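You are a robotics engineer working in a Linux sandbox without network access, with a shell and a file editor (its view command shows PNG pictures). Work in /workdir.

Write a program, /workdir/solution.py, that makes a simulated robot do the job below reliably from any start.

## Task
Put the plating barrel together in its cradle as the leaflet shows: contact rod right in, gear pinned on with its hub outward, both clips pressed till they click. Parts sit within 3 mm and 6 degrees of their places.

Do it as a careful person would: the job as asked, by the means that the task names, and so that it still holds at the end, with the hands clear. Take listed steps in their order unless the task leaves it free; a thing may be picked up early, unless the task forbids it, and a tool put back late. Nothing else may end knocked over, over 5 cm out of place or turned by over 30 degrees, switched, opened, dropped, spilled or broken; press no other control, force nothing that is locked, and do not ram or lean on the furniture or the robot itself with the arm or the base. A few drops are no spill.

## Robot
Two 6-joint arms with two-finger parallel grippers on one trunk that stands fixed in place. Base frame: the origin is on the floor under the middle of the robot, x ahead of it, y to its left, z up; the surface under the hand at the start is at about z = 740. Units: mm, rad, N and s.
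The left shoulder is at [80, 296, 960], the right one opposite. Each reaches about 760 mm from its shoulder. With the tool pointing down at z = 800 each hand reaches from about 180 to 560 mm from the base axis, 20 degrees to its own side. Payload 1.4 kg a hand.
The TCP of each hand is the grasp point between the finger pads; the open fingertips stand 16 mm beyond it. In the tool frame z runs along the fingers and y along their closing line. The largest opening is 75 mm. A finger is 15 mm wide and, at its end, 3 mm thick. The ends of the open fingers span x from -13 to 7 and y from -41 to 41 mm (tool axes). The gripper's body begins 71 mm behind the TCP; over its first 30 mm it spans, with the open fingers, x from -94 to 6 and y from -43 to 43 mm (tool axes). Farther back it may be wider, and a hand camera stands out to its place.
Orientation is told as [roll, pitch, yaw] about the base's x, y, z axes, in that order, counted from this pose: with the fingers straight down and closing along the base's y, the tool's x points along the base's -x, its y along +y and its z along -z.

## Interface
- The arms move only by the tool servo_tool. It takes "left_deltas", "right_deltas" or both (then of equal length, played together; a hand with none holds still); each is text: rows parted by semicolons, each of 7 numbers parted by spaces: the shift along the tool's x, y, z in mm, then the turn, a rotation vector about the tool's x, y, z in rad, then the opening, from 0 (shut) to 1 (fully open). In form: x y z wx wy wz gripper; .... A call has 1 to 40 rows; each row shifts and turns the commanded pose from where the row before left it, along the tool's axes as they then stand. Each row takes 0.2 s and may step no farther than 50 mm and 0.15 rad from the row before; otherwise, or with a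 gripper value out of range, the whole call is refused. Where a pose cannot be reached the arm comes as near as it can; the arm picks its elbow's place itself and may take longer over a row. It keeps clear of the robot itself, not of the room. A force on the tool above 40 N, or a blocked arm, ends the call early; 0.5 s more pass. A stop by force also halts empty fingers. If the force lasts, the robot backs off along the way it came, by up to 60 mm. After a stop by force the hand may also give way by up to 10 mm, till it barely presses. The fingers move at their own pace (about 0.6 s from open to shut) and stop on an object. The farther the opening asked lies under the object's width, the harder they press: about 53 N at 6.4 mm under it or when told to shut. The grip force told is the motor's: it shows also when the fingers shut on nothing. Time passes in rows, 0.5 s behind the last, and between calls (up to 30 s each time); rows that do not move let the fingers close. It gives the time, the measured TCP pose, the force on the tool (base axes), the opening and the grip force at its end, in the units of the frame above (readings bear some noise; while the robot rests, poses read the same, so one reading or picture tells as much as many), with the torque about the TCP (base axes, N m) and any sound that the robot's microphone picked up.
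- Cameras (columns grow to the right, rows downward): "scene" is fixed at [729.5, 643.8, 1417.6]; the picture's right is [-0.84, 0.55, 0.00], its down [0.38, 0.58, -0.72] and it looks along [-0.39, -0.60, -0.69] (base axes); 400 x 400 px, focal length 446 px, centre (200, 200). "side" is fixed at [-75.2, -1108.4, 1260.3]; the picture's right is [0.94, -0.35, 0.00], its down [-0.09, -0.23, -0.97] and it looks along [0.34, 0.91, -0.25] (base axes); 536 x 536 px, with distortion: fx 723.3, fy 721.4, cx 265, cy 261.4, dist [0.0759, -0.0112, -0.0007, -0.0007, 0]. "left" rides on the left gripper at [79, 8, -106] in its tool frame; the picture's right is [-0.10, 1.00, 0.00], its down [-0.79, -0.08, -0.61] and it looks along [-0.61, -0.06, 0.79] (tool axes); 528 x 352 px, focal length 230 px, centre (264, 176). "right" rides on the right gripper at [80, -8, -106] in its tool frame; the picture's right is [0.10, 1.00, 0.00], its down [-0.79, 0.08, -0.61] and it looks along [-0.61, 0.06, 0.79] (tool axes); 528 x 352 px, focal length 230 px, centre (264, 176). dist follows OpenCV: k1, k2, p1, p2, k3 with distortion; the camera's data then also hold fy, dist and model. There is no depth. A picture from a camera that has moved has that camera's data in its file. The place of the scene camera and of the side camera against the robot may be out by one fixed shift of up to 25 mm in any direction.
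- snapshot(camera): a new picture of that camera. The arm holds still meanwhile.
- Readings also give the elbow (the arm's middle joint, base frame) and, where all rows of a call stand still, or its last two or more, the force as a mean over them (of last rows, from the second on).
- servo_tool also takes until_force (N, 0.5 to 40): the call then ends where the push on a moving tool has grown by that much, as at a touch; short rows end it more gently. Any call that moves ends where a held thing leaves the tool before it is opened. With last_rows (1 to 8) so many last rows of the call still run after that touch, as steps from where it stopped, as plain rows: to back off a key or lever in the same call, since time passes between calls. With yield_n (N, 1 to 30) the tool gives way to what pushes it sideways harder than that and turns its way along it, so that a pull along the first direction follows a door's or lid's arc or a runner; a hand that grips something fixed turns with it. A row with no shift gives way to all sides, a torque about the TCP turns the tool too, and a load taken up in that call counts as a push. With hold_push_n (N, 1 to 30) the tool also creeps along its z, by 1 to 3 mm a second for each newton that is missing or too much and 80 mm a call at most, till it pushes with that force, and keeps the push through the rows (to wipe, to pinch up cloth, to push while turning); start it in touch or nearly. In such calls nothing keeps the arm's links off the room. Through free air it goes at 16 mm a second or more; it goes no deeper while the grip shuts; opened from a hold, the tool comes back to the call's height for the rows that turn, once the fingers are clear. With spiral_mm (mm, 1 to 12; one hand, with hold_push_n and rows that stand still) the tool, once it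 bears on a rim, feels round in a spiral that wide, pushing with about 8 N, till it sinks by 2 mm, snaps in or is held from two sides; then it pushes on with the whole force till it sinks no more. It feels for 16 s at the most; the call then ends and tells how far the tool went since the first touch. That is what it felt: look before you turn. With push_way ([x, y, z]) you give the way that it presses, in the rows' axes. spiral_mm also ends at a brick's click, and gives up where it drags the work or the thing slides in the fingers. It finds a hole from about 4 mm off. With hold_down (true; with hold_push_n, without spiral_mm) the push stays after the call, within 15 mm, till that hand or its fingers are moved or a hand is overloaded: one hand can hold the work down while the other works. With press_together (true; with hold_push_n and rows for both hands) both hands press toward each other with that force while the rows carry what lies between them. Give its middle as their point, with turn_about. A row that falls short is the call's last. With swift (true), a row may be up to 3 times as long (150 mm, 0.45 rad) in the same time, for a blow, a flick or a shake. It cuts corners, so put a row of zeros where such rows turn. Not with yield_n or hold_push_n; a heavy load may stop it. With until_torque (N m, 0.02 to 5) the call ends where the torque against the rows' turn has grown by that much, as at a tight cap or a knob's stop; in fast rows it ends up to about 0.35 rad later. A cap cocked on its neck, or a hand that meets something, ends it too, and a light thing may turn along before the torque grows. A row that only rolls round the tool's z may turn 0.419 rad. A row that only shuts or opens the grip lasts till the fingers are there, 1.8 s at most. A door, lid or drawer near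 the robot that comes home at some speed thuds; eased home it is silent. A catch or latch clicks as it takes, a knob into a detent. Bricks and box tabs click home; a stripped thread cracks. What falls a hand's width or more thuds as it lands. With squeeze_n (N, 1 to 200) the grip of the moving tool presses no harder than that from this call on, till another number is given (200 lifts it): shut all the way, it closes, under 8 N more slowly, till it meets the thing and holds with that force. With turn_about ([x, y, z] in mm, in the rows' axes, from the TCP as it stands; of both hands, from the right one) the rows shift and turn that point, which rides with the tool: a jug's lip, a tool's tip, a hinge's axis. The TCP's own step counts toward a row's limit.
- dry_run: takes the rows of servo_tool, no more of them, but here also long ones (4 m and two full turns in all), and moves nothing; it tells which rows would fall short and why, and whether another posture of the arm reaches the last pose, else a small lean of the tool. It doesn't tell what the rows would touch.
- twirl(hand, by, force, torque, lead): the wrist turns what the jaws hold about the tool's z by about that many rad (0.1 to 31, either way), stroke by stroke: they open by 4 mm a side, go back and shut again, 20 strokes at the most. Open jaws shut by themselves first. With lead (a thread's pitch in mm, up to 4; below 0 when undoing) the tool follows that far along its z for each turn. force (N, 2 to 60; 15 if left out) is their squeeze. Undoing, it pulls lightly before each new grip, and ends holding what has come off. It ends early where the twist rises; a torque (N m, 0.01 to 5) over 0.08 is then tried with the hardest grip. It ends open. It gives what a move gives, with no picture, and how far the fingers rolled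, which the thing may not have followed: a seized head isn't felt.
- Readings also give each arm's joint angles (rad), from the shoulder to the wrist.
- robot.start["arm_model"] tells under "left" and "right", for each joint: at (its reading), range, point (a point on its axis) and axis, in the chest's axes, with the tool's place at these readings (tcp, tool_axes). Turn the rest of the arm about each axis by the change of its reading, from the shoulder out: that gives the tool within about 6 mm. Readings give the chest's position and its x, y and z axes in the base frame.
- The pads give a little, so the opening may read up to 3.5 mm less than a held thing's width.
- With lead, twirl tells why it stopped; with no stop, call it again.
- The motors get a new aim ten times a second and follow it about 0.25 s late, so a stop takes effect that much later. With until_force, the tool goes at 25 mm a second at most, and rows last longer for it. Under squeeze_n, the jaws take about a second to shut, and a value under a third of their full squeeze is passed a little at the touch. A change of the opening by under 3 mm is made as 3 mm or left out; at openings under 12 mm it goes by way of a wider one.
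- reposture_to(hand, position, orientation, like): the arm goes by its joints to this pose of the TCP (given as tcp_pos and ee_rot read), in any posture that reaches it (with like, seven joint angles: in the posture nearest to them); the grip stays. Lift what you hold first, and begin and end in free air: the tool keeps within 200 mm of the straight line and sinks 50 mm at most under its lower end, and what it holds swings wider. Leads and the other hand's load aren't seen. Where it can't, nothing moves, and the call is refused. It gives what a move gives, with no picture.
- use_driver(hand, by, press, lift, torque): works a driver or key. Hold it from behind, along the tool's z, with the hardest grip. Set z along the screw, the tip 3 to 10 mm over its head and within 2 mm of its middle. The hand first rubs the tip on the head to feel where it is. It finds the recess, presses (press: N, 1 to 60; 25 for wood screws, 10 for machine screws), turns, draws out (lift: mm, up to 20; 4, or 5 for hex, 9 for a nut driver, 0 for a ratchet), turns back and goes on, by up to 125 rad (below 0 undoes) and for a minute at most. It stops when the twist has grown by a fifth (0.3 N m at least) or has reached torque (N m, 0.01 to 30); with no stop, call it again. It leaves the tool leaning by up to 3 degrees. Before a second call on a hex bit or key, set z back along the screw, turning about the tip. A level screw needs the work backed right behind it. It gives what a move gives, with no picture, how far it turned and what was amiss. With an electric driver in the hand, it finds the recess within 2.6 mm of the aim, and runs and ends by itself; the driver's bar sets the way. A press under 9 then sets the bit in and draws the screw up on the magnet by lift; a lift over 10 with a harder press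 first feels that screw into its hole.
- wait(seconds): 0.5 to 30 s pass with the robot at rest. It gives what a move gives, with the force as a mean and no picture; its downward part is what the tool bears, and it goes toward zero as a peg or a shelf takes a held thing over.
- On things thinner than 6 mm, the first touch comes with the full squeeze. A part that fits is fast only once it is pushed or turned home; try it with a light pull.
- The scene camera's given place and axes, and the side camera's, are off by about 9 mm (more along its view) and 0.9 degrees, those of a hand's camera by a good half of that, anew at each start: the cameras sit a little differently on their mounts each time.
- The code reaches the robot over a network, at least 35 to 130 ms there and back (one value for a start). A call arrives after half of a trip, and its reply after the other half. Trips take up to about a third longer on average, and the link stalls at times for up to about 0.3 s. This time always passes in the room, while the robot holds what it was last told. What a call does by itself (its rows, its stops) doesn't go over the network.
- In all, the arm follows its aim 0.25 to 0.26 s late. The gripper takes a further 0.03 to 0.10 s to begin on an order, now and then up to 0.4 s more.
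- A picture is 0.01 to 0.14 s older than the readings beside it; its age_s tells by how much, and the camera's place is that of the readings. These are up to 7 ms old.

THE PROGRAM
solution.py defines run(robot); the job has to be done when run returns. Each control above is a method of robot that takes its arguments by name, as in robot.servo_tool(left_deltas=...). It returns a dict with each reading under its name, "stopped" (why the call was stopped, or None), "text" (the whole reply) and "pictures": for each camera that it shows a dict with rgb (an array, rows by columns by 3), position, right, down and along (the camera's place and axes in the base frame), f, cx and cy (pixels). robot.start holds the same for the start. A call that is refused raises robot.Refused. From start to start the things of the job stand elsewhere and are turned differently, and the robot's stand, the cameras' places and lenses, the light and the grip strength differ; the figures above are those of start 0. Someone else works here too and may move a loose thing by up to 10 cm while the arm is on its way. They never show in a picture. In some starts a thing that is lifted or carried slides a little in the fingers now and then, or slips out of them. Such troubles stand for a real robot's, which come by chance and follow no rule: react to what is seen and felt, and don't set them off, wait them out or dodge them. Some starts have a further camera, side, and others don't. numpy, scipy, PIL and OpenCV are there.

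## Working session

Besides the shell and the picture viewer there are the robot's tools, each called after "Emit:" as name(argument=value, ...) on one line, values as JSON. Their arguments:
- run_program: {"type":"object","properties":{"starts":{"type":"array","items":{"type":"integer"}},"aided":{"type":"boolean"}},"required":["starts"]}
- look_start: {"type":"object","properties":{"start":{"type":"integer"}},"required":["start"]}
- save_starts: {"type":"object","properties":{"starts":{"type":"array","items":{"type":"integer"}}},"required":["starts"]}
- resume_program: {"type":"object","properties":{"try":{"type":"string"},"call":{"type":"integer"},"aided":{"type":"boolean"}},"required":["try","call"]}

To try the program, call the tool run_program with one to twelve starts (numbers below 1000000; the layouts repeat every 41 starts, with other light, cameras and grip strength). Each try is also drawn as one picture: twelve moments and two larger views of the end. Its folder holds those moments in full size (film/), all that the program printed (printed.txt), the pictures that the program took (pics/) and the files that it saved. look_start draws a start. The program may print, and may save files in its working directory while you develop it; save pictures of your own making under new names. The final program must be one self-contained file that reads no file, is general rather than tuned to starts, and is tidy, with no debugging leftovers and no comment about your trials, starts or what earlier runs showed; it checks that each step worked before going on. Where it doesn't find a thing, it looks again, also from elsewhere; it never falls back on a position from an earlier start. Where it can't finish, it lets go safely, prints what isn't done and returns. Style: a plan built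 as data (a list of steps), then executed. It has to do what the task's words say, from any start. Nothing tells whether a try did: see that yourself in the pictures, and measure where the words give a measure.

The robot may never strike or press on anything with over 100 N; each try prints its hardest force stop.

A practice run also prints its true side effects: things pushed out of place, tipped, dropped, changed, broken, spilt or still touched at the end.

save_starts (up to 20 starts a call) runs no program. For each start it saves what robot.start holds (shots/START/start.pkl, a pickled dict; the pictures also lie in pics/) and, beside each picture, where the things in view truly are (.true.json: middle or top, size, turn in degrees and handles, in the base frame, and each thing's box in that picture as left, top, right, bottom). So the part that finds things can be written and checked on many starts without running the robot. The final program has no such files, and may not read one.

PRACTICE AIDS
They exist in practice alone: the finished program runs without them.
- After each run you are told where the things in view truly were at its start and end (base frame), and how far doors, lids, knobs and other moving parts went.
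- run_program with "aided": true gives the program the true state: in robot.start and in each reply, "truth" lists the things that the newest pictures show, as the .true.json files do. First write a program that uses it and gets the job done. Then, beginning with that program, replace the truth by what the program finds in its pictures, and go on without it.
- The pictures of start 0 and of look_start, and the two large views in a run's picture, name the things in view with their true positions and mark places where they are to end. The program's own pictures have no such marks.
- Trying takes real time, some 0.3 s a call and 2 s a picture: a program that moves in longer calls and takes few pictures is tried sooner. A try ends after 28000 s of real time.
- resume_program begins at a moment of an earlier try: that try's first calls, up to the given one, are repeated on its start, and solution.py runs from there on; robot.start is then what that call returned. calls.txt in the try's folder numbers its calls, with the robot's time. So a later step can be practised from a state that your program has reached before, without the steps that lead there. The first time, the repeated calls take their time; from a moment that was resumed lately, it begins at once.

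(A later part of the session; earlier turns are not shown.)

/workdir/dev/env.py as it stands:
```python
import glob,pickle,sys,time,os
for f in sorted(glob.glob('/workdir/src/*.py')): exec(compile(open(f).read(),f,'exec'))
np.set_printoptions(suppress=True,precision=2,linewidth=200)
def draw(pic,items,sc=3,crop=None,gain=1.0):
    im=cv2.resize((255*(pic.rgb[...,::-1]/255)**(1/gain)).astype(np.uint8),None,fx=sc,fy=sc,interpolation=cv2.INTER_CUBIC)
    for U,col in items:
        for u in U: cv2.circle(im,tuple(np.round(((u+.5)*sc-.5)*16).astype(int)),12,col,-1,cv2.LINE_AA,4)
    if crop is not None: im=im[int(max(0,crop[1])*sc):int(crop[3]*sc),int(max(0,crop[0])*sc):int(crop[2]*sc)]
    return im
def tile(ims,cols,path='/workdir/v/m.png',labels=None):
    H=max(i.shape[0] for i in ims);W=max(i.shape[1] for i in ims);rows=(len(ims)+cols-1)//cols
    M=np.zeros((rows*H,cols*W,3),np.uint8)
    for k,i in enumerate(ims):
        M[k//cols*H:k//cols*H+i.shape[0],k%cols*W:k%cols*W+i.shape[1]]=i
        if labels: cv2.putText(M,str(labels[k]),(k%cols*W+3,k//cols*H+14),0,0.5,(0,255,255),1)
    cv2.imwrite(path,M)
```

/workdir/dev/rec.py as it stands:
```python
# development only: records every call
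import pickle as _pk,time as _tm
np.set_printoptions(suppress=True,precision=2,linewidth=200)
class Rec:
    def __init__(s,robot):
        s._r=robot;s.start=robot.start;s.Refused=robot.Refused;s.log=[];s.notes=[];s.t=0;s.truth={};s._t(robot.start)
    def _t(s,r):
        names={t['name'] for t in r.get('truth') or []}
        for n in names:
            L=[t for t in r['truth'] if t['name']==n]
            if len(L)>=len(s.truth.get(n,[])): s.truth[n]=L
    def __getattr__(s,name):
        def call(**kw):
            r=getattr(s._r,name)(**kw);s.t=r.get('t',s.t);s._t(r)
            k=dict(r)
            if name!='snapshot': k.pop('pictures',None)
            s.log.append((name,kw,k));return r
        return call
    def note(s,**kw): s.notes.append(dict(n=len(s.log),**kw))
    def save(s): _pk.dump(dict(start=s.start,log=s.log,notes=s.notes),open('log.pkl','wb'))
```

```bash
cd /workdir; ls runs runs/015_start22 | head -60; cat runs/015_start22/trace.txt | cut -c1-260 | head -90
```

```text
runs:
003_start10
004_start3
005_start3
006_start3
007_start0
007_start22
008_start0
008_start22
009_start34
009_start35
009_start8
009_start9
010_start35
010_start8
010_start9
011_start8
011_start9
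012_start2
012_start35
012_start8
013_start2
013_start35
013_start8
014_start14
014_start2
014_start26
014_start35
014_start8
014_start9
015_start1
015_start14
015_start2
015_start22
015_start3
015_start5
015_start9

runs/015_start22:
calls.txt
film
film.png
log.pkl
pics
printed.txt
solution.py
state0.pkl
trace.txt
 46  132s survey cpu 23 drum [448.8 149.4 808.0] leaflet True [161 -25] q [0.66 0.66 0.54 0.49 0.53 0.47 0.57 0.48 0.45 0.37 0.64 0.45 0.47 0.61] cast ['[0.09 0.19]', '[0.09 0.19]']
 46  132s    baffle 0.60 [-120 129 -22] [ 0.1 -0.1  0.5]
 46  132s    contact rod 0.35 [100 171 -53] [ 0.2 -2.4 -0.4]
 46  132s    gear 0.56 [-100 -247 -59] [-2.8  2.   0.1]
 46  132s    pin 0.50 [100 -85 -62] [-2.   0.6  0.4]
 46  132s    door 0.32 [-116 3 -56] [-0.9  0.3 -0.9]
 46  132s    clip 0.61 [-39 -165 -53] [-2.9  1.7  0.3]
 46  132s    clip 0.52 [33 -188 -53] [-3.6  2.1  0.5]
 46  132s STEP 0 baffle into its slot
 49  147s locate baffle 0.59 [-121 129 -22] [-0.7 -0.5  0.7]
 49  147s choose left direct merit 2.4 width 4 lean 18 spot cpu 27
 51  153s  pregrasp q 0.57 [-4.2 -0.8 0.0][-0.2 0.1 1.6] [3.5 0.3 0.7]
 58  161s  lower -0.2 miss [-0.6 0.6 0.2] F [0 -1 1]
 59  162s  grip 0 -> 3.1
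 63  170s   move 102:101.6[-1.5 -0.2]F-3 x2 aside [0.0 0.0 0.0] trim [2.0 -0.1 1.1]
 64  170s  drum 0.58/261  mouth [0.1 0.4 0.5] [0.1 -0.0 0.0]
 66  177s  drum 0.56/163  mouth [-1.8 2.5 0.2] [0.2 0.1 0.6]
 68  182s  drum 0.40/174  mouth [-3.1 0.5 -1.9] [-0.3 0.1 0.3]
 69  189s  watch 0.64/97[0.2 -0.9 0.3] 0.61/117[-0.1 -1.0 0.0] tip [-4.0 0.0 0.8] turn [-0.1 -0.0 0.2]
 74  194s   move 94:93.1[0.1 0.3]F-0 x5 aside [0.0 0.0 0.0] trim [3.3 0.6 -1.7]
 79  199s  advance True 91:92.6[0.9 -0.0]F2 89:89.4[-0.3 -0.5]F1 86:86.3[-0.2 0.5]F2 84:83.9[0.5 0.8]F1 81:81.8[0.9 1.5]F6
 81  203s   move 82:81.8[1.3 0.0]F-0 x2 aside [0.0 0.0 0.0] trim [2.0 0.3 -1.6]
 83  206s   move 82:81.8[1.6 -3.7]F4 x2 aside [0.0 0.0 0.0] trim [1.2 1.7 -1.0]
 84  206s  drum 0.55/274  mouth [0.0 2.2 -0.1] [0.0 -0.1 -0.9]
 88  210s   move 80:79.6[1.5 -3.8]F-1 x4 aside [0.0 0.0 0.0] trim [-1.3 9.0 0.9]
 92  214s  advance False 78:79.3[1.3 -4.0]F1 75:78.6[1.1 -4.2]F-0 72:76.6[0.9 -4.1]F1 70:75.6[0.9 -4.1]F5
 94  217s   move 82:82.4[1.0 -4.5]F-2 x2 aside [0.0 2.4 0.0] trim [-3.6 9.0 0.9]
 99  222s  advance False 79:81.7[0.7 -4.8]F2 77:80.2[0.6 -5.0]F2 74:78.1[0.7 -5.8]F2 72:76.0[0.7 -5.8]F5 69:75.4[0.8 -6.1]F4
101  224s   move 81:84.4[-0.4 4.4]F-2 x2 aside [0.0 -2.4 0.0] trim [-4.7 5.5 0.9]
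116  239s  advance False 79:83.1[-1.2 4.9]F1 76:79.6[-0.9 3.2]F2 74:77.9[-0.7 3.1]F1 71:76.1[-0.8 2.0]F2 69:73.4[-0.7 1.7]F1 66:70.6[-0.6 1.1]F1 64:68.5[-0.9 0.8]F2 56:60.2[-0.8 0.9]F2 .. 24:28.7[-0.9 0.9]F2 16:20.9[-1.1 0.3]F1 8:11.5[-1.0 0.4]F2 0:7.4[-1.2 0.
118  241s   move 13:15.7[-2.3 -0.3]F-1 x2 aside [2.4 0.0 0.0] trim [-0.9 -1.0 1.1]
120  243s  advance False 5:8.8[-3.3 -0.4]F4 1:7.9[-1.9 -0.1]F10
122  246s   move 13:13.7[1.6 -1.1]F-1 x2 aside [-2.4 0.0 0.0] trim [-1.5 0.4 1.1]
124  248s  advance False 5:8.8[1.9 -1.1]F1 1:7.6[1.8 -0.2]F11
126  251s   move 82:81.7[-0.5 -0.0]F-2 x2 aside [0.0 0.0 0.0] trim [-1.1 1.1 2.4]
127  251s  drum 0.19/280  mouth [0.0 0.0 0.0] [0.0 0.0 0.0]
131  256s   move 80:80.9[-1.1 0.1]F-1 x4 aside [0.0 0.0 0.0] trim [1.5 -0.6 -0.3]
135  260s  advance False 78:79.2[-1.5 0.1]F4 75:77.7[-1.2 0.5]F4 72:74.8[-1.1 -0.1]F6 70:74.2[-0.6 1.0]F7
137  262s   move 80:79.4[2.1 -1.9]F-0 x2 aside [0.0 2.4 0.0] trim [1.6 0.4 -0.3]
142  267s  advance False 78:78.3[2.1 -2.1]F1 75:76.4[2.1 -2.0]F1 73:74.3[2.1 -1.5]F4 70:73.1[1.8 -1.2]F8 68:72.3[1.8 -0.9]F6
144  269s   move 78:80.2[-0.1 1.8]F-2 x2 aside [0.0 -2.4 0.0] trim [-2.6 2.9 -0.3]
147  272s  advance False 76:78.9[-0.1 1.7]F1 73:76.8[-0.4 1.5]F3 71:74.8[-0.0 1.8]F8
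149  274s   move 78:80.2[-0.5 0.9]F-2 x2 aside [2.4 0.0 0.0] trim [-1.7 0.5 -0.3]
153  278s  advance False 76:78.4[-1.6 -0.1]F1 73:76.5[-1.3 -0.0]F2 71:75.2[-0.8 0.6]F4 68:74.0[-1.0 0.1]F8
155  281s   move 78:76.1[0.6 -0.1]F-1 x2 aside [-2.4 0.0 0.0] trim [-2.0 1.5 -0.3]
158  284s  advance False 76:75.6[0.7 0.2]F1 73:75.1[0.7 0.1]F4 71:74.3[0.8 0.5]F8
160  286s   move 78:79.0[-1.8 -0.1]F-2 x2 aside [2.4 2.4 0.0] trim [-1.8 1.2 -0.3]
164  290s  advance False 76:77.5[-1.6 -0.2]F-2 73:76.5[-1.9 -1.1]F2 71:74.4[-1.5 0.1]F4 68:72.4[-1.3 0.2]F9
166  292s   move 78:76.2[1.0 0.2]F-0 x2 aside [-2.4 -2.4 0.0] trim [-0.5 1.2 -0.3]
170  296s  advance False 76:75.5[0.5 0.9]F1 73:74.6[0.5 1.0]F4 71:74.1[0.4 1.1]F5 68:73.2[0.4 0.8]F11
172  298s   move 78:77.1[1.7 -0.8]F-1 x2 aside [-2.4 2.4 0.0] trim [-1.8 0.6 -0.3]
176  302s  advance False 76:76.5[1.5 -0.8]F2 73:75.1[1.3 -0.9]F4 71:74.3[1.3 -1.0]F3 68:73.7[0.9 -1.9]F3
178  305s   move 78:80.6[-3.1 1.1]F-2 x2 aside [2.4 -2.4 0.0] trim [-1.8 1.1 -0.3]
181  308s  advance False 76:79.2[-3.3 1.3]F1 73:76.7[-3.1 1.6]F2 71:74.9[-2.6 2.2]F7
183  310s   move 82:80.7[0.9 0.1]F-3 x2 aside [0.0 0.0 0.0] trim [1.0 -0.7 0.7]
184  310s  drum 0.14/287  mouth [0.0 0.0 0.0] [0.0 0.0 0.0]
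187  314s   move 80:80.7[0.2 -0.0]F0 x3 aside [0.0 0.0 0.0] trim [0.1 0.0 0.2]
192  318s  advance False 78:78.3[0.1 -0.2]F0 75:76.6[0.4 0.3]F3 72:75.1[0.2 0.1]F5 70:74.5[-0.1 -0.5]F2 68:73.6[0.1 -0.1]F8
194  321s   move 80:80.0[0.3 -1.1]F-1 x2 aside [0.0 2.4 0.0] trim [-0.0 0.8 0.2]
199  326s  advance False 77:78.8[0.3 -0.4]F2 75:77.7[-0.1 -0.7]F0 72:76.0[0.1 -0.6]F2 70:74.3[-0.4 -0.6]F4 67:72.6[-0.0 -0.4]F7
201  328s   move 79:80.9[0.4 1.7]F-2 x2 aside [0.0 -2.4 0.0] trim [-0.2 0.5 0.2]
204  331s  advance False 76:79.9[0.2 1.7]F2 74:77.8[-0.1 1.3]F2 71:76.2[-0.1 1.4]F5
205  332s   move 79:80.8[0.0 0.0]F-2 x1 aside [2.4 0.0 0.0] trim [-0.2 -1.2 0.2]
208  335s  advance False 76:79.9[-0.7 0.5]F1 74:77.2[-0.3 0.5]F1 71:75.6[-0.3 0.1]F6
210  337s   move 79:79.3[1.6 0.1]F1 x2 aside [-2.4 0.0 0.0] trim [-2.0 -0.6 0.2]
214  341s  advance False 76:77.1[1.1 -0.8]F1 74:76.3[1.2 -0.5]F2 71:75.1[1.0 -0.6]F4 69:74.2[1.2 -0.4]F6
216  343s   move 79:80.7[-2.0 -0.9]F-1 x2 aside [2.4 2.4 0.0] trim [-2.1 1.3 0.2]
221  348s  advance False 76:79.2[-2.3 -0.8]F2 74:77.4[-1.9 -0.8]F2 71:75.2[-1.6 0.1]F1 69:73.7[-2.2 -1.3]F3 66:72.0[-1.7 0.1]F9
223  351s   move 78:78.3[2.5 2.1]F1 x2 aside [-2.4 -2.4 0.0] trim [-0.0 1.0 0.2]
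226  354s  advance False 76:77.1[2.4 2.2]F3 73:76.4[2.3 1.8]F4 71:75.3[2.0 1.6]F5
228  356s   move 78:79.2[1.2 -1.1]F-1 x2 aside [-2.4 2.4 0.0] trim [-3.4 -0.0 0.2]
232  360s  advance False 76:77.0[1.3 -1.0]F2 73:75.8[1.4 -0.7]F3 71:74.4[0.8 -1.6]F-0 68:73.5[0.9 -1.1]F6
234  362s   move 78:81.1[-3.6 2.1]F-1 x2 aside [2.4 -2.4 0.0] trim [-2.3 0.2 0.2]
237  365s  advance False 76:80.1[-4.0 2.3]F1 73:77.4[-3.9 1.8]F2 71:76.0[-3.3 2.6]F5
239  367s   move 78:77.9[-0.0 -2.3]F0 x2 aside [0.0 4.8 0.0] trim [1.6 -0.5 0.3]
245  373s  advance False 76:76.6[0.2 -2.4]F1 73:75.0[0.1 -1.8]F1 71:73.6[0.1 -1.5]F5 68:72.0[0.3 -1.3]F7 66:70.9[0.1 -1.3]F8 63:69.1[0.4 -1.2]F11
247  376s   move 75:76.4[0.1 3.5]F-2 x2 aside [0.0 -4.8 0.0] trim [0.3 -0.7 0.3]
249  377s  advance False 73:76.0[-0.1 3.5]F2 70:75.3[-0.2 3.0]F5
251  380s   move 75:77.6[-1.2 -0.3]F-1 x2 aside [4.8 0.0 0.0] trim [1.8 -2.0 0.3]
253  382s  advance False 73:75.8[-3.1 -0.5]F4 70:75.2[-2.6 0.2]F6
255  384s   move 75:75.8[3.4 -1.3]F0 x2 aside [-4.8 0.0 0.0] trim [-0.1 -0.3 0.3]
258  387s  advance False 73:75.1[3.6 -1.3]F3 70:73.9[3.4 -1.0]F5 68:73.1[3.1 -1.1]F6
258  387s TROUBLE Trouble('the baffle would not go in')
260  390s put away
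268  401s  lower 1.2 miss [-0.3 -0.1 -1.2] F [-1 2 4]
270  404s  grip 23 -> 23.1
273  410s locate baffle 0.41 [-128 134 -20] [-3.5  2.8  1.9]
273  410s choose left direct merit 2.5 width 4 lean 17 spot cpu 34
275  418s  pregrasp q 0.44 [1.2 2.3 -0.1][1.6 -0.0 0.0] [-4.8  0.5  1.8]
282  425s  lower 0.7 miss [-0.2 -0.8 -0.7] F [-0 -1 2]
```

```bash
cd /workdir; cat runs/015_start14/trace.txt | cut -c1-240; cat dev/rp.py dev/t35.py dev/t36.py dev/ov.py
```

```text
 41  129s survey cpu 19 drum [477.7 -50.1 808.0] leaflet True [165 -80] q [0.60 0.61 0.55 0.67 0.45 0.69 0.59 0.66 0.70 0.78 0.63 0.57 0.49 0.77] cast ['[0.17 0.24]', '[0.07 0.19]']
 41  129s    baffle 0.32 [-115 128 -22] [ 5.1 -1.9  0.5]
 41  129s    contact rod 0.36 [97 171 -53] [-2.8 -2.8  0.1]
 41  129s    gear 0.66 [-49 -133 -59] [ 0.2 -1.   0.1]
 41  129s    pin 0.42 [103 -81 -62] [-0.2 -1.9  0.4]
 41  129s    door 0.31 [9 199 -56] [-1.7 -2.4 -0.7]
 41  129s    clip 0.36 [-107 -212 -53] [-0.4  0.2  0.3]
 41  129s    clip 0.50 [-38 -269 -53] [-0.8  0.3  0.3]
 41  129s STEP 0 baffle into its slot
 43  135s locate baffle 0.67 [-121 130 -23] [-0.9  0.8  0.4]
 43  135s choose right direct merit 2.2 width 4 lean 24 spot cpu 23
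 46  151s  pregrasp q 0.48 [-0.5 0.0 0.0][0.2 0.1 -0.7] [-0.5  0.8  0.4]
 53  160s  lower 1.0 miss [-0.1 -0.8 -1.0] F [-0 -1 3]
 54  161s  grip 0 -> 3.0
 58  170s   move 102:101.9[-0.8 -0.7]F1 x2 aside [0.0 0.0 0.0] trim [1.7 1.8 1.8]
 59  170s  drum 0.85/176  mouth [0.6 1.3 0.7] [0.2 -0.2 0.1]
 61  175s  drum 0.67/188  mouth [-1.6 -2.5 -0.3] [-0.1 -0.2 -0.3]
 63  183s  drum 0.48/223  mouth [-0.3 -0.8 -0.2] [-0.2 -0.1 -0.2]
 64  189s  watch 0.78/100[-0.3 0.9 0.3] 0.73/99[-0.9 0.3 0.4] tip [-0.3 0.1 -0.2] turn [0.1 0.5 0.0]
 67  192s   move 94:94.2[0.4 0.4]F-1 x3 aside [0.0 0.0 0.0] trim [2.0 2.1 2.6]
 72  197s  advance True 91:92.3[0.2 0.1]F1 89:90.3[0.7 0.3]F1 86:87.3[-0.5 0.7]F1 84:84.6[-0.9 -0.1]F1 81:81.9[-0.5 0.0]F0
 74  201s   move 82:83.3[0.5 1.6]F1 x2 aside [0.0 0.0 0.0] trim [0.7 -1.0 -0.2]
 76  204s   move 82:80.7[0.1 -0.7]F1 x2 aside [0.0 0.0 0.0] trim [0.6 -1.4 -0.7]
 77  204s  drum 0.67/260  mouth [0.9 0.3 0.6] [0.1 -0.3 -0.2]
 78  206s   move 80:80.6[0.3 -0.0]F-0 x1 aside [0.0 0.0 0.0] trim [0.6 -1.4 -0.7]
 93  221s  advance True 78:79.0[-0.5 -1.0]F2 75:77.6[-0.3 -0.6]F1 72:75.7[-0.3 -0.8]F2 70:72.2[-0.1 -0.8]F2 68:70.5[-0.3 -0.4]F1 65:67.5[-0.5 -0.6]F2 57:59.5[-0.2 -0.6]F2 49:50.5[-0.5 -0.7]F2 .. 17:19.0[-0.6 -1.0]F1 9:11.1[0.5 -1.9]F1 2:5.5
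 95  223s  push True -4:-0.8[-0.0 -1.1]F2 -8:-1.8[-0.3 -1.2]F11
 96  223s  drum 0.56/300  mouth [0.2 -0.8 -1.2] [0.1 -0.0 -0.3]
 96  223s  in line True [0.4 0.0 43.9]
 98  226s  grip 23 -> 23.0
101  234s  drum 0.68/149  mouth [1.5 0.1 0.5] [0.0 -0.1 -0.3]
101  234s inspect True q 0.63 [0.1 -0.5 0.5] [-0.2 -1.2 -1.2] [([0.0, 0.0, 4.0], -20.0, 90)]
101  234s STEP 1 contact rod right in
104  246s locate contact rod 0.25 [99 168 -53] [-0.8 -5.9 -0.1]
104  246s choose left direct merit 1.9 width 18 lean 30 spot cpu 32
106  256s  pregrasp q 0.40 [6.4 2.0 0.3][-0.1 -0.2 -1.1] [ 4.5 -3.7  0.3]
113  264s  lower -0.3 miss [0.0 0.3 0.3] F [-8 1 0]
114  266s  grip 0 -> 17.2
118  273s   move 149:149.7[-2.4 0.1]F1 x2 aside [0.0 0.0 0.0] trim [1.0 -0.8 -1.2]
119  273s  drum 0.53/23  mouth [0.0 0.0 0.0] [0.0 0.0 0.0]
121  279s  drum 0.64/271  mouth [-0.1 0.7 -0.5] [0.0 -0.1 -0.3]
123  288s  drum 0.70/138  mouth [4.0 -0.5 0.1] [-0.4 0.2 -0.4]
124  296s  watch 0.47/103[-0.8 -0.2 0.5] 0.68/46[0.2 -0.2 1.0] tip [-0.1 3.3 -2.2] turn [1.4 0.1 0.2]
129  301s   move 141:140.7[0.8 -1.9]F0 x5 aside [0.0 0.0 0.0] trim [1.6 -2.8 2.0]
151  324s  advance True 138:138.9[-0.5 -1.7]F0 136:136.2[-0.0 -1.2]F1 134:133.7[0.1 0.0]F1 131:131.4[-0.7 0.3]F1 128:129.5[-1.4 -0.4]F1 120:122.0[-1.8 -0.7]F1 112:114.6[-1.0 -0.7]F1 104:106.5[-1.8 -0.9]F2 .. 16:17.9[-1.8 0.4]F3 8:9.5[-1.5 1
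156  329s  push True -3:-0.9[-0.3 1.6]F4 -6:-1.5[0.1 -1.0]F4 -10:-2.2[-0.4 -2.7]F6 -13:-2.7[-0.8 -3.3]F9 -17:-3.1[-0.9 -4.6]F10
158  332s  grip 37 -> 37.0
161  338s  drum 0.63/133  mouth [-0.1 -2.3 -0.9] [0.3 0.0 0.1]
161  338s inspect True q 0.43 [-0.1 1.1 -0.4] [-0.1 -1.8 0.5] [([0.0, 43.0, 0.0], -12.0, 90)]
161  338s STEP 2 gear onto the shaft, hub outward
164  353s locate gear 0.80 [-51 -134 -59] [-1.3 -1.7 -0.2]
164  353s choose right direct merit 1.7 width 26 lean 42 spot cpu 37
166  362s  pregrasp q 0.74 [0.6 -0.2 0.0][0.0 -0.1 -0.2] [-0.7 -1.9 -0.2]
173  370s  lower -0.0 miss [0.2 -0.4 0.0] F [-0 -0 3]
174  372s  grip 0 -> 24.2
179  398s   move 47:46.6[-0.5 -0.1]F0 x2 aside [0.0 0.0 0.0] trim [1.3 -0.5 0.7]
180  398s  held 0.65 tip [0.6 0.1 -0.4] turn [-0.2 0.3 -0.0] w 24.2
180  398s  drum 0.53/117  mouth [-1.1 -1.7 1.3] [-0.4 0.3 -0.0]
183  402s   move 41:41.1[1.4 0.7]F0 x3 aside [0.0 0.0 0.0] trim [-0.0 -1.7 -0.7]
184  402s  drum 0.53/111  mouth [-1.3 -2.3 0.7] [-0.2 0.5 0.0]
186  404s   move 39:38.9[0.2 0.5]F0 x2 aside [0.0 0.0 0.0] trim [0.1 -1.4 -1.1]
192  410s  advance False 36:36.9[-0.0 0.4]F1 34:34.8[-1.1 -1.0]F1 32:33.0[-0.7 -0.9]F3 29:30.8[-0.3 -0.0]F3 26:30.3[-0.2 0.1]F6 24:29.9[-0.3 0.1]F8
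194  413s   move 36:37.7[-0.1 0.2]F-1 x2 aside [0.0 0.0 1.4] trim [-0.4 -1.4 -1.4]
201  420s  advance True 33:35.3[-0.9 -0.3]F0 31:33.5[-0.9 -0.6]F2 28:31.2[-0.3 -1.0]F1 26:28.6[-0.4 -1.4]F-1 18:20.2[-0.7 -1.3]F2 10:12.3[-0.7 -1.1]F2 2:3.7[-1.2 -0.7]F1
205  424s  push True -2:0.7[-1.0 -1.2]F2 -5:-3.4[-1.0 -1.5]F2 -9:-4.3[-0.5 -1.2]F6 -12:-5.3[-0.7 -1.8]F9
207  427s  grip 44 -> 44.3
210  435s  drum 0.65/106  mouth [-0.1 0.7 0.0] [-0.3 -0.0 -0.1]
210  435s inspect True q 0.47 [0.0 0.3 0.0] [0.2 -0.2 -0.1] [([0.0, -93.0, 0.0], 0.0, 90)]
210  435s STEP 3 pin through the shaft
212  440s locate pin 0.49 [108 -81 -62] [ 5.2 -2.3  0.4]
212  440s choose right detour merit 0.8 width 19 lean 30 spot cpu 52
214  452s  pregrasp q 0.45 [-0.1 3.2 3.4][-2.1 0.1 -0.0] [2.1 1.1 0.4]
221  460s  lower 1.4 miss [-0.7 -0.8 -1.4] F [-3 -1 2]
222  461s  grip 0 -> 11.5
225  468s  held 0.00 tip [0.0 0.0 0.0] turn [0.0 0.0 0.0] w 11.5
232  476s  lower 0.1 miss [-0.4 -0.1 -0.1] F [-3 -2 3]
234  478s  grip 31 -> 31.4
237  483s locate pin 0.34 [-129 -154 -62] [-2.3 -2.3  0.4]
237  483s choose right direct merit 1.3 width 13 lean 30 spot cpu 56
240  499s  pregrasp q 0.54 [0.2 0.8 0.2][1.1 0.2 -0.0] [-3.1 -2.3  0.2]
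246  506s  lower 1.6 miss [0.1 0.4 -1.6] F [-1 -0 2]
247  507s  grip 0 -> 11.4
251  519s   move 35:34.0[0.4 -0.9]F1 x2 aside [0.0 0.0 0.0] trim [-0.3 1.3 0.8]
252  519s  held 0.50 tip [-0.7 -0.2 -0.6] turn [0.3 -0.5 0.6] w 11.4
252  519s  drum 0.62/185  mouth [-1.7 1.1 0.5] [-0.0 0.4 0.0]
255  523s   move 29:29.8[0.7 -0.7]F0 x3 aside [0.0 0.0 0.0] trim [-0.4 1.5 2.2]
256  523s  drum 0.62/191  mouth [-1.7 0.0 0.2] [-0.0 0.5 0.0]
261  529s   move 27:26.4[-1.5 0.3]F-2 x5 aside [0.0 0.0 0.0] trim [-1.5 0.4 0.7]
269  537s  advance True 25:25.1[-0.5 0.6]F0 22:23.1[-0.9 0.3]F1 20:20.1[-0.2 -0.5]F1 17:18.1[0.7 0.3]F2 15:15.4[0.2 -0.4]F1 7:8.2[-0.0 0.3]F1 3:4.7[0.3 0.4]F1 0:1.7[-0.1 -0.7]F1
271  539s  push True -3:-0.6[-0.1 0.4]F3 -7:-0.8[0.3 1.7]F5
273  542s  grip 31 -> 31.4
276  550s  drum 0.65/221  mouth [-0.1 1.1 -0.4] [-0.1 -0.2 0.1]
276  550s inspect True q 0.59 [-0.1 0.2 0.5] [0.2 0.4 -0.0] [([0.0, -110.0, 5.0], 166.0, 0)]
276  550s STEP 4 door onto the collar
279  562s locate door 0.41 [10 201 -55] [-0.5 -0.1 -0.2]
279  562s choose left direct merit 0.9 width 12 lean 35 spot cpu 61
281  568s  pregrasp q 0.53 [-0.8 -0.5 -0.3][0.8 -0.2 0.1] [ 0.4  0.3 -0.6]
288  576s  lower -0.5 miss [1.2 0.2 0.5] F [-5 1 2]
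289  577s  grip 0 -> 11.3
294  597s   move 19:16.1[-1.1 1.9]F-2 x2 aside [0.0 0.0 0.0] trim [2.5 -2.9 2.4]
295  597s  held 0.53 tip [-0.3 -0.2 0.8] turn [-0.1 -0.1 -0.2] w 11.3
295  597s  drum 0.60/57  mouth [-0.2 -2.7 0.1] [0.1 0.1 -0.2]
298  601s   move 13:13.0[1.3 -0.6]F-2 x3 aside [0.0 0.0 0.0] trim [2.4 -3.9 0.4]
299  601s  drum 0.55/47  mouth [0.3 -1.6 -1.0] [0.0 0.2 -0.1]
304  607s   move 11:14.9[2.7 -2.1]F-2 x5 aside [0.0 0.0 0.0] trim [3.1 -2.4 3.7]
309  612s  advance True 8:11.8[0.4 -0.4]F0 6:8.5[-0.6 0.9]F0 4:6.7[-0.4 0.3]F1 1:4.3[-0.1 0.4]F0 -2:0.5[-0.9 -0.8]F3
310  613s  push True -5:-0.4[-0.9 -0.7]F7
312  615s  grip 31 -> 31.3
315  624s  drum 0.58/77  mouth [-0.2 -0.2 -0.1] [-0.1 -0.2 -0.2]
315  624s inspect True q 0.45 [-0.6 -1.0 -0.8] [0.3 -0.6 0.2] [([-1.0, 0.0, 59.0], 90.0, 0)]
315  624s STEP 5 clip at the gear's end
318  635s locate clip 0.47 [-39 -269 -53] [-2.1  0.4  0.2]
318  635s choose right direct merit 2.1 width 14 lean 12 spot cpu 70
320  640s  pregrasp q 0.47 [1.1 -1.4 0.0][-0.2 0.0 0.7] [-0.4 -0.1  0.3]
327  649s  lower -0.3 miss [-0.3 0.2 0.3] F [-1 0 2]
328  650s  grip 0 -> 13.1
332  658s   move 25:24.2[-1.1 -0.1]F0 x2 aside [0.0 0.0 0.0] trim [1.0 0.3 0.9]
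333  658s  held 0.43 tip [1.5 0.2 -0.2] turn [-0.7 0.5 0.5] w 13.1
333  658s  drum 0.69/86 door 0.44 mouth [-0.2 0.3 1.4] [0.1 -0.3 -0.2]
335  661s   move 19:18.9[-0.0 0.3]F1 x2 aside [0.0 0.0 0.0] trim [1.3 1.1 1.3]
336  661s  drum 0.70/85 door 0.48 mouth [-0.3 0.2 1.5] [0.1 -0.3 0.0]
340  666s   move 17:17.2[0.3 -0.2]F1 x4 aside [0.0 0.0 0.0] trim [0.5 0.3 2.2]
346  672s  advance True 15:16.0[0.1 -0.7]F1 12:11.5[-0.8 -0.6]F0 10:10.5[0.3 0.2]F1 7:7.2[-0.2 -0.1]F-0 4:4.3[0.0 0.0]F-0 2:2.5[0.4 -0.2]F0
347  672s  held 0.42 tip [0.0 0.6 0.0] turn [0.1 -0.3 0.0] w 13.1
347  672s  drum 0.71/81 door 0.48 mouth [0.0 -0.2 1.1] [0.3 -0.2 0.0]
352  678s  advance True 2:1.2[0.1 -0.0]F0
356  682s  push True 4:3.6[0.1 0.2]F0 -2:-0.7[-0.1 -0.1]F4 -6:-1.6[-0.1 0.2]F6 -9:-2.6[0.2 -0.3]F12 -12:-4.1[0.2 -0.6]F15*
358  684s  grip 33 -> 33.1
359  686s STEP 6 clip at the rod's end
361  690s locate clip 0.40 [-108 -213 -53] [-1.4 -0.6  0.4]
361  690s choose right direct merit 1.6 width 14 lean 24 spot cpu 73
363  694s  pregrasp q 0.40 [1.2 0.6 -0.3][-0.1 -0.5 -0.4] [-0.6  0.4  0.1]
369  701s  lower 0.3 miss [0.3 -0.7 -0.3] F [-1 -0 2]
370  702s  grip 0 -> 13.2
374  711s   move 25:24.8[-0.8 -0.2]F0 x2 aside [0.0 0.0 0.0] trim [1.6 0.3 2.0]
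375  711s  held 0.53 tip [0.1 0.3 -0.2] turn [-0.2 -1.6 1.1] w 13.2
375  711s  drum 0.58/65 door 0.55 mouth [1.0 -0.1 1.1] [0.1 -0.0 -0.7]
378  715s   move 19:21.0[1.5 0.2]F-1 x3 aside [0.0 0.0 0.0] trim [-1.4 -1.0 -1.0]
379  715s  drum 0.62/55 door 0.55 mouth [1.0 -0.5 0.1] [0.1 -0.0 -0.7]
384  720s   move 17:13.1[-1.6 -1.2]F0 x5 aside [0.0 0.0 0.0] trim [-1.8 -0.0 -2.4]
388  725s  advance True 15:10.6[-0.5 -1.2]F1 12:9.7[-1.1 -0.6]F1 10:5.4[-0.6 -0.7]F1 7:3.3[-0.3 0.2]F1
389  725s  held 0.46 tip [-0.3 0.6 0.4] turn [-0.2 -0.2 -0.1] w 13.2
389  725s  drum 0.72/74 door 0.50 mouth [0.4 -0.3 1.3] [-0.0 -0.1 -0.3]
395  732s  advance True 2:1.2[0.7 -0.9]F5
399  736s  push True 4:2.1[0.3 -0.2]F1 -2:0.3[0.8 -1.0]F7 -6:-0.7[2.7 -1.6]F5 -9:-2.5[1.7 -1.3]F8 -12:-4.2[1.9 -1.1]F14*
401  738s  grip 33 -> 33.1
# replay: rebuilds the assembler's state at a logged picture
exec(open('/workdir/dev/env.py').read())
_L={}
def load(d):
    if d not in _L: _L[d]=pickle.load(open((d if '/' in d else '/workdir/runs/'+d)+'/log.pkl','rb'))
    return _L[d]
class Dummy:
    def __init__(s,start): s.start=start
def state(d,i):
    L=load(d);snaps={n['pic']:n for n in L['notes'] if n.get('tag')=='snap'};i=max(k for k in snaps if k<=i);n=snaps[i]
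    A=Assembler(Dummy(L['start']));A.drum=n['drum'];A.fixtures.pop('unknown')
    for h in HANDS:
        m=[x for k,x in snaps.items() if x['hand']==h];m=([x for x in m if x['pic']>=i] or m[-1:])[0] if h!=n['hand'] else n
        a=A.arms[h];a.errors,a.mount,a.cast=m['errors'],m['mount'],m['cast'];a.read([r for _,_,r in L['log'][:i+1] if 'left_ee_rot' in r][-1]);a.told=a.posture;a.opening=a.width
    for t,(k,p,tr,st) in zip(A.things,n['things']): t.pose,t.trust,t.state=p,tr,st
    sh={'drum':DRUM,'jig':JIG,'leaflet':LEAFLET,'baffle holder':BAFFLE.holder,'contact rod holder':ROD.holder}
    for k,v in n['fixtures'].items():
        if k in sh: A.fixtures[k]=(sh[k],v)
    a=A.arms[n['hand']]
    if n['held'] is not None: a.held=n['held'];a.thing=[t for t in A.things if t.state=='held'][0]
    for st,t in zip(PLAN,A.things):
        if t.state=='placed': A.done[st]=t
    return A,Sight(a,L['log'][i][2]['pictures'][n['hand']])
def v(x,n=1): return '['+' '.join('%.*f'%(n,a) for a in x)+']'
def dd(A,B): x=untwist(inv(A)@B);return v(x[:3])+v(x[3:]/DEG)
def outl(g,shape,pose,covers=()): return g.picture.outline(shape,inv(g.camera)@pose,covers)[1]
def around(U,size,ratio=.8):
    c=(U.min(0)+U.max(0))/2;x0=int(np.clip(c[0]-size/2,0,528-size));h=min(352,int(size*ratio));y0=int(np.clip(c[1]-h/2,0,352-h));return (x0,y0,x0+size,y0+h)
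# per-picture error of (held part - drum) against truth, from the notes
exec(open('/workdir/dev/rp.py').read())
KN={BAFFLE:'baffle plate',ROD:'contact rod',GEAR:'drive gear',PIN:'lock pin',DOOR:'barrel door',CLIP:'door clip'}
rows={}
for d in sorted(x.split('/')[-2] for p in sys.argv[1:] for x in glob.glob('/workdir/runs/%s_*/log.pkl'%p)):
    L=load(d);N={}
    for n in L['notes']:
        if 'pic' in n: N.setdefault(n['pic'],{})[n['tag']]=n
    for i,n in N.items():
        if 'drum' not in n or 'snap' not in n: continue
        s=n['snap'];held=[KINDS[t[0]] for t in s['things'] if t[3]=='held']
        if not held: continue
        k=held[0];T={}
        for t in L['log'][i][2].get('truth',[]): T.setdefault(t['name'],[]).append(t)
        if KN[k] not in T or 'barrel drum' not in T or T['barrel drum'][0].get('tilt'): continue
        if 'watch' in n: how='watch';view=n['watch']['view'];q=n['watch']['q']
        elif s['held'] is not None: how='own';view=n['held']['view'] if 'held' in n else inv(s['mount'])@s['held'];q=n['held']['q'] if 'held' in n else 0
        else: continue
        est=put(inv(n['drum']['view'])@view,k.middle);c=np.array(T['barrel drum'][0]['centre'])+[0,13,-6]
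        tr=min((np.array(t['centre'])-c for t in T[KN[k]] if len(t['centre'])==3),key=lambda x:np.linalg.norm(x-est))
        rows.setdefault((k.name,how),[]).append((d,i,est-tr,n['drum']['q'],len(n['drum']['px']),q,inv(n['drum']['view'])[:3,3]-est))
    _L.clear()
for key,R in rows.items():
    E=np.array([r[2] for r in R]);print(key,len(R),'median',v(np.median(E,0)),'mad sd',v(1.48*np.median(np.abs(E-np.median(E,0)),0)),'sd',v(E.std(0)))
    bad=[r for r in R if np.abs(r[2]).max()>2.4]
    print('   ',len(bad),'; '.join('%s:%d%s q%.2f/%d eye%s'%(r[0][1:3]+r[0][9:],r[1],v(r[2],0),r[3],r[4],v(unit(r[6]))) for r in bad[:14]))
exec(open('/workdir/dev/rp.py').read())
ims=[];lab=[]
for d,i in eval(sys.argv[1]):
    A,g=state(d,i);a=g.arm;L=load(d);n=[n for n in L['notes'] if n.get('pic')==i and n['tag']=='held'][0]
    cov=g.covers();U=g.picture.outline(a.thing.kind.shape,inv(a.mount)@a.held,cov)[1];c=around(U,90,1.0)
    ims+= [draw(g.picture,[],5.5,c,1.2),draw(g.picture,[(U,(255,255,0))],5.5,c,1.2),draw(g.picture,[(n['px'],(0,255,0))],5.5,c,1.2)];lab+=['%s %d'%(d,i),'before','after']
tile(ims,3,labels=lab)
# usage: ov.py rundir  idx [idx...]   (log indexes of pictures, or tag:NAME[:from[:count]])
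import sys;exec(open('/workdir/dev/env.py').read())
def load(d):
    d=d if '/' in d else '/workdir/runs/'+d
    return pickle.load(open(d+'/log.pkl','rb'))
COL=dict(locate=(0,255,0),pregrasp=(0,255,0),held=(0,255,0),drum=(255,0,255),door=(255,255,0),watch=(0,255,0),inspect=(0,255,0))
if __name__=='__main__':
    L=load(sys.argv[1]);snaps={n['pic']:n for n in L['notes'] if n.get('tag')=='snap'};ids=[];sc=None;size=None;raw=False;cols=None
    for a in sys.argv[2:]:
        if a.startswith('tag:'):
            p=a.split(':');x=sorted({n['pic'] for n in L['notes'] if n.get('tag')==p[1]});f=int(p[2]) if len(p)>2 else 0;ids+=[i for i in x if i>=f][:int(p[3]) if len(p)>3 else 99]
        elif a.startswith('w'): size=int(a[1:])
        elif a.startswith('c'): cols=int(a[1:])
        elif a=='raw': raw=True
        else: ids.append(max(i for i in snaps if i<=int(a)))
    ims=[];lab=[];cols=cols or (2 if len(ids)<=4 else 3)
    for i in ids:
        pic=Picture(L['log'][i][2]['pictures'][snaps[i]['hand']]);N=[n for n in L['notes'] if n.get('pic')==i and 'px' in n]
        items=[] if raw else [(n['px'],COL.get(n['tag'],(0,255,0))) for n in N];crop=None;W=528
        if size and N:
            main=[n for n in N if n['tag']!='drum'] or N;c=(main[-1]['px'].min(0)+main[-1]['px'].max(0))/2 if len(main[-1]['px']) else np.array([264,176]);W=size
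            x0=int(np.clip(c[0]-size/2,0,528-size));h=min(352,int(size*.8));y0=int(np.clip(c[1]-h/2,0,352-h));crop=(x0,y0,x0+size,y0+h)
        ims.append(draw(pic,items,1500/cols/W,crop,1.3));lab.append('%d %s '%(i,snaps[i]['hand'])+' '.join('%s %.2f'%(n['tag'],n['q']) for n in N))
    tile(ims,cols,labels=lab)
```

```bash
cd /workdir; cat dev/told.py; cat dev/env.py; cat dev/sub.py; cat dev/fake2.py | head -80; grep -l "told" dev/t*.py
```

```text
exec(open('/workdir/dev/rp.py').read())
def track(d):
    """per servo call: hand, commanded postures of all rows, reading after, reply"""
    L=load(d);arms={h:Arm(h,L['start']) for h in HANDS};P={h:chain(a.base,a.told)[-1] for h,a in arms.items()};out=[]
    for i,(n,kw,r) in enumerate(L['log']):
        if n!='servo_tool': continue
        for h in HANDS:
            if h+'_deltas' in kw:
                rows=np.array([[float(x) for x in row.split()] for row in kw[h+'_deltas'].split(';')]);Q=[]
                for row in rows: P[h]=P[h]@twist(row[:6]);Q.append(solve(arms[h].base,P[h])[0])
                arms[h].read(r);out.append((i,h,np.array(Q),arms[h].posture,r))
                if r['stopped']: P[h]=chain(arms[h].base,arms[h].posture)[-1]
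    return out,arms
if __name__=='__main__':
    T,arms=track(sys.argv[1]);pq=None
    for i,h,Q,q,r in T:
        if int(sys.argv[2])<=i<=int(sys.argv[3]):
            A=chain(arms[h].base,Q[-1])[-1];B=chain(arms[h].base,q)[-1]
            print(i,h[0],len(Q),'cmd step',v(1000*(Q[-1]-pq[0]),0) if pq else '','moved',v(1000*(q-pq[1]),0) if pq else '','told-read',v(1000*(Q[-1]-q),0),v(A[:3,3]-B[:3,3]),'F',v(r[h+'_force'],0))
        pq=(Q[-1],q)
    print(v(q,2))
import glob,pickle,sys,time,os
for f in sorted(glob.glob('/workdir/src/*.py')): exec(compile(open(f).read(),f,'exec'))
np.set_printoptions(suppress=True,precision=2,linewidth=200)
def draw(pic,items,sc=3,crop=None,gain=1.0):
    im=cv2.resize((255*(pic.rgb[...,::-1]/255)**(1/gain)).astype(np.uint8),None,fx=sc,fy=sc,interpolation=cv2.INTER_CUBIC)
    for U,col in items:
        for u in U: cv2.circle(im,tuple(np.round(((u+.5)*sc-.5)*16).astype(int)),12,col,-1,cv2.LINE_AA,4)
    if crop is not None: im=im[int(max(0,crop[1])*sc):int(crop[3]*sc),int(max(0,crop[0])*sc):int(crop[2]*sc)]
    return im
def tile(ims,cols,path='/workdir/v/m.png',labels=None):
    H=max(i.shape[0] for i in ims);W=max(i.shape[1] for i in ims);rows=(len(ims)+cols-1)//cols
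    M=np.zeros((rows*H,cols*W,3),np.uint8)
    for k,i in enumerate(ims):
        M[k//cols*H:k//cols*H+i.shape[0],k%cols*W:k%cols*W+i.shape[1]]=i
        if labels: cv2.putText(M,str(labels[k]),(k%cols*W+3,k//cols*H+14),0,0.5,(0,255,255),1)
    cv2.imwrite(path,M)
def sub(f,a,b):
    s=open('/workdir/'+f).read();assert s.count(a)>=1,(f,a);open('/workdir/'+f,'w').write(s.replace(a,b))
# offline stand-in with parts (no contact), to catch logic errors: python dev/fake2.py layout
exec(open('/workdir/dev/fake.py').read().split("if __name__")[0])
exec(open('/workdir/dev/t16.py').read().split("if __name__")[0].split('layout\n',1)[1])
COL={BAFFLE:(70,120,220),ROD:(200,150,40),GEAR:(235,180,50),PIN:(50,140,70),DOOR:(225,222,195),CLIP:(215,55,50)}
class Fake2(Fake):
    def setup(s):
        s.th.setdefault('baffle plate',[dict(name='baffle plate',centre=s.D+[-120,130],yaw=-90)]);s.th.setdefault('contact rod',[dict(name='contact rod',centre=s.D+[100,173.5],yaw=90)])
        s.parts=[[NAMES[n],truepose(n,t),None] for n in NAMES for t in s.th.get(n,[])]
    def extra(s):
        o=[]
        for k,pose,_ in s.parts:
            for i,h in enumerate(k.shape.hulls): o.append((h,pose,(60,60,65) if k is ROD and i==2 else(180,180,180) if k is PIN and i else(215,55,50) if k is DOOR and i>2 else COL[k]))
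            if k is GEAR: o.append((corners((-6.4,6.4),(-6.4,6.4),(18,18.05)),pose,(90,70,20)))
        return o
    def moved(s,a,opening):
        T=a.tool();mine=[p for p in s.parts if p[2] is not None and p[2][0] is a]
        if mine and opening>0: mine[0][2]=None;mine=[]
        if not mine and opening==0 and a.width>0:
            for p in s.parts:
                far,turn=gap(p[1]@p[0].grips,T);k=(far+100*turn).argmin()
                if far[k]<5: p[2]=(a,inv(T)@p[1],p[0].widths[k]-1);mine=[p];break
        if mine: mine[0][1]=T@mine[0][2][1];a.width=mine[0][2][2]
        else: a.width=opening
if __name__=='__main__':
    exec(open('/workdir/dev/rec.py').read());exec(open('/workdir/dev/x4.py').read());os.makedirs('/tmp/f',exist_ok=True);os.chdir('/tmp/f');F=Fake2(int(sys.argv[1]));run(F);print(F.t,F.calls,F.pics)
dev/t10.py
dev/t4.py
dev/t5.py
dev/t8.py
dev/t9.py
dev/told.py
```

```bash
cd /workdir; export OMP_NUM_THREADS=1; sed -i 's/P={h:chain(a.base,a.told)\[-1\]/P={h:a.told/' dev/told.py; python dev/told.py 015_start14 372 402; python dev/told.py 015_start14 290 312
```

```text
372 r 4 cmd step [-0 -5 60 -55 0 0] moved [1 -10 66 -56 -1 -3] told-read [2 -14 17 -21 -12 -5] [2.0 0.3 3.2] F [6 5 0]
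373 r 2 cmd step [0 -1 -4 -2 -5 -1] moved [-2 -8 7 -11 1 1] told-read [4 -7 5 -12 -18 -7] [2.0 0.6 2.7] F [3 2 0]
375 r 3 cmd step [-6 47 -70 49 12 5] moved [-2 31 -52 18 -1 -1] told-read [-1 9 -13 19 -5 -1] [-1.0 -2.1 -1.8] F [-6 -4 -1]
376 r 2 cmd step [-1 -5 16 -2 0 0] moved [-4 4 1 11 2 -0] told-read [3 1 2 6 -6 -1] [-1.8 -0.7 -1.4] F [-5 -4 -1]
377 r 2 cmd step [2 1 0 2 -1 -1] moved [1 2 -7 5 0 1] told-read [4 -1 9 3 -8 -2] [-2.8 -1.0 -2.7] F [-4 -3 -1]
379 r 3 cmd step [-1 -2 15 -13 0 2] moved [-1 -1 13 -3 -0 1] told-read [4 -1 11 -7 -7 -1] [-1.2 0.4 -2.4] F [-6 -4 -2]
380 r 2 cmd step [1 3 -2 -2 -1 -0] moved [1 -1 4 -3 -0 -0] told-read [5 4 5 -6 -8 -0] [-0.7 1.2 -2.9] F [0 1 1]
381 r 2 cmd step [1 4 -5 -0 -1 0] moved [2 5 -5 1 -0 -0] told-read [4 2 5 -7 -8 0] [-0.1 0.9 -2.2] F [-6 -6 -2]
382 r 2 cmd step [-0 1 -3 0 -0 1] moved [-1 9 -17 1 1 1] told-read [5 -6 19 -7 -9 0] [-2.4 -0.4 -2.4] F [-6 -5 -1]
383 r 2 cmd step [0 -9 15 -5 -1 0] moved [0 -4 22 -3 0 -1] told-read [5 -10 12 -9 -10 1] [-0.5 1.0 2.2] F [7 5 0]
384 r 2 cmd step [0 -0 10 -10 -0 -0] moved [-1 3 5 -9 0 -0] told-read [7 -13 17 -11 -10 1] [-1.6 1.1 2.1] F [7 5 1]
385 r 2 cmd step [1 -2 14 -16 -1 0] moved [2 0 3 -2 -1 -1] told-read [6 -15 28 -24 -10 2] [-0.8 1.2 0.5] F [6 4 1]
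386 r 2 cmd step [-0 -2 14 -17 -0 1] moved [1 -16 49 -44 -3 2] told-read [5 -0 -7 3 -8 1] [-0.2 1.8 2.2] F [6 4 1]
387 r 2 cmd step [0 0 10 -10 -0 -0] moved [0 3 4 -8 1 -0] told-read [5 -3 -1 1 -9 2] [-0.5 1.0 1.8] F [7 5 1]
389 r 3 cmd step [1 -0 8 -4 -1 3] moved [1 -0 2 -2 1 2] told-read [5 -3 5 -2 -11 3] [-1.1 0.2 -0.1] F [-1 -2 -1]
390 r 2 cmd step [-1 -0 -7 9 -0 1] moved [0 1 -10 6 -1 -0] told-read [4 -4 9 1 -10 4] [-2.0 -1.0 -0.6] F [-4 -3 -2]
391 r 2 cmd step [-1 -2 3 3 0 1] moved [-1 -6 20 -12 -1 1] told-read [4 -0 -8 15 -8 4] [-1.9 -0.4 2.0] F [6 5 0]
392 r 2 cmd step [0 3 -13 13 0 0] moved [1 4 -36 31 0 -1] told-read [3 -2 15 -3 -8 6] [-2.4 -1.5 -3.3] F [-5 -5 -2]
393 r 2 cmd step [-1 -0 12 -10 0 1] moved [-0 0 25 -21 -4 -2] told-read [3 -2 3 8 -4 8] [-2.5 -1.0 0.0] F [4 3 1]
394 r 2 cmd step [-0 0 9 -10 0 0] moved [-2 -1 5 -4 1 2] told-read [5 -1 7 3 -5 7] [-2.9 -0.3 -1.6] F [4 4 5]
395 r 2 cmd step [-0 1 13 -13 0 0] moved [0 -2 8 -7 -1 0] told-read [4 2 12 -3 -3 7] [-2.9 -0.2 -4.2] F [3 4 7]
396 r 2 cmd step [-0 1 12 -13 0 0] moved [-2 -3 11 -15 -2 2] told-read [6 6 13 -1 -1 4] [-4.5 0.5 -6.8] F [-6 -5 4]
397 r 2 cmd step [-0 1 12 -13 0 0] moved [1 4 -1 2 2 1] told-read [6 3 26 -16 -3 4] [-3.7 0.2 -8.5] F [0 0 8]
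398 r 2 cmd step [-0 1 11 -13 0 0] moved [-0 -2 10 -12 1 1] told-read [6 6 27 -18 -4 3] [-3.9 -0.0 -10.3] F [1 1 14]
399 r 2 cmd step [-6 -6 -27 18 4 -3] moved [-3 -4 -5 4 5 2] told-read [3 4 5 -4 -5 -2] [-1.0 0.5 -3.4] F [-2 -1 1]
400 r 2 cmd step [0 0 0 0 0 0] moved [1 -1 7 1 -1 -1] told-read [2 5 -1 -5 -4 -1] [0.7 1.2 -1.6] F [2 2 1]
401 r 6 cmd step [2 16 -174 168 5 -2] moved [-0 16 -176 151 2 1] told-read [5 5 0 11 -1 -3] [-3.7 0.3 -3.2] F [-5 -4 -2]
402 r 25 cmd step [-1087 -1210 632 -438 219 609] moved [-1088 -1193 622 -408 216 597] told-read [6 -12 10 -18 2 9] [-0.5 2.5 3.9] F [2 -1 3]
[-0.46 -0.34 -0.11 -0.93 -0.00 -0.01]
290 l 40 cmd step [-405 16 -451 -10 134 793] moved [-404 -0 -437 -19 136 800] told-read [-1 12 -20 12 -12 -9] [-0.3 -2.3 -0.0] F [-6 5 -2]
291 l 3 cmd step [-3 2 -3 4 -3 -5] moved [-4 9 -19 19 -0 -8] told-read [0 5 -4 -3 -15 -6] [-0.2 -2.4 -0.7] F [-1 1 -1]
292 l 4 cmd step [-0 -4 59 -55 0 0] moved [-1 7 50 -33 -3 -3] told-read [1 -5 5 -25 -11 -3] [3.3 -3.8 3.8] F [5 -3 0]
293 l 2 cmd step [-1 9 -22 2 -4 -0] moved [-2 -1 3 -18 3 3] told-read [2 5 -21 -5 -18 -6] [3.5 -4.2 5.3] F [-1 2 -2]
295 l 3 cmd step [-4 14 -6 -3 1 -5] moved [-2 9 -14 -2 -2 -3] told-read [1 11 -13 -6 -15 -7] [1.9 -3.5 -0.4] F [-0 0 1]
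296 l 2 cmd step [-0 -0 8 -8 -4 -2] moved [-1 0 9 -5 -1 -1] told-read [2 11 -14 -9 -18 -8] [2.6 -4.0 0.3] F [-2 1 0]
297 l 2 cmd step [1 2 -3 -0 -4 -2] moved [2 8 -12 0 -7 -3] told-read [1 5 -5 -10 -15 -7] [1.2 -3.2 0.4] F [-7 5 -2]
299 l 3 cmd step [3 -3 19 -17 -2 1] moved [1 1 4 -1 -3 -1] told-read [3 0 11 -25 -14 -6] [2.3 -2.5 -1.1] F [-1 -0 1]
300 l 2 cmd step [2 -6 16 -11 -1 -1] moved [0 -5 31 -19 -1 0] told-read [4 -1 -5 -16 -15 -7] [3.9 -2.9 3.9] F [7 -4 0]
301 l 2 cmd step [1 1 -13 8 -1 -1] moved [2 -1 -15 -3 -1 -0] told-read [3 2 -3 -5 -14 -8] [1.2 -1.3 1.1] F [-4 1 -2]
302 l 2 cmd step [0 -8 17 -5 -0 -0] moved [0 -7 25 -2 -2 0] told-read [3 0 -11 -8 -12 -8] [3.6 -2.6 4.8] F [8 -4 1]
303 l 2 cmd step [0 5 -17 9 1 -1] moved [-0 0 -23 1 2 0] told-read [4 5 -5 0 -14 -9] [0.9 -0.5 -0.4] F [-7 3 -2]
304 l 2 cmd step [-0 -0 10 -10 0 0] moved [1 2 6 5 -3 -2] told-read [2 3 -1 -15 -11 -7] [2.8 -2.2 0.5] F [2 -1 0]
305 l 2 cmd step [-0 -1 11 -10 1 0] moved [1 1 9 -3 0 -0] told-read [1 1 1 -21 -10 -7] [3.3 -3.1 1.4] F [2 -2 0]
306 l 2 cmd step [-1 2 8 -11 1 0] moved [-1 0 7 -9 2 1] told-read [2 2 2 -23 -11 -7] [3.6 -3.1 0.6] F [2 -1 1]
307 l 2 cmd step [-0 1 9 -11 0 -0] moved [0 1 7 -8 -0 -1] told-read [1 1 4 -26 -10 -7] [3.6 -3.4 0.5] F [-2 0 0]
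308 l 2 cmd step [-0 0 10 -12 0 0] moved [-1 -1 18 -19 -5 -1] told-read [2 2 -4 -18 -4 -6] [4.4 -2.6 1.8] F [4 -2 3]
309 l 2 cmd step [-0 1 12 -13 0 0] moved [0 -0 4 -4 -0 -2] told-read [1 4 4 -28 -4 -4] [4.4 -2.7 -0.8] F [4 -2 7]
310 l 2 cmd step [-1 -4 -4 28 4 4] moved [-1 -5 8 -6 -0 2] told-read [1 5 -8 6 0 -2] [0.7 0.5 -0.8] F [-6 5 -1]
311 l 2 cmd step [0 0 0 0 0 0] moved [-1 1 -5 4 2 -1] told-read [2 4 -3 1 -2 -2] [0.7 0.7 -1.3] F [-6 4 -1]
312 l 6 cmd step [1 4 -136 131 6 2] moved [1 11 -150 138 -2 -2] told-read [2 -4 11 -5 6 3] [0.5 2.1 -1.7] F [-7 5 -2]
[-0.46 -0.34 -0.11 -0.93 -0.00 -0.01]
```

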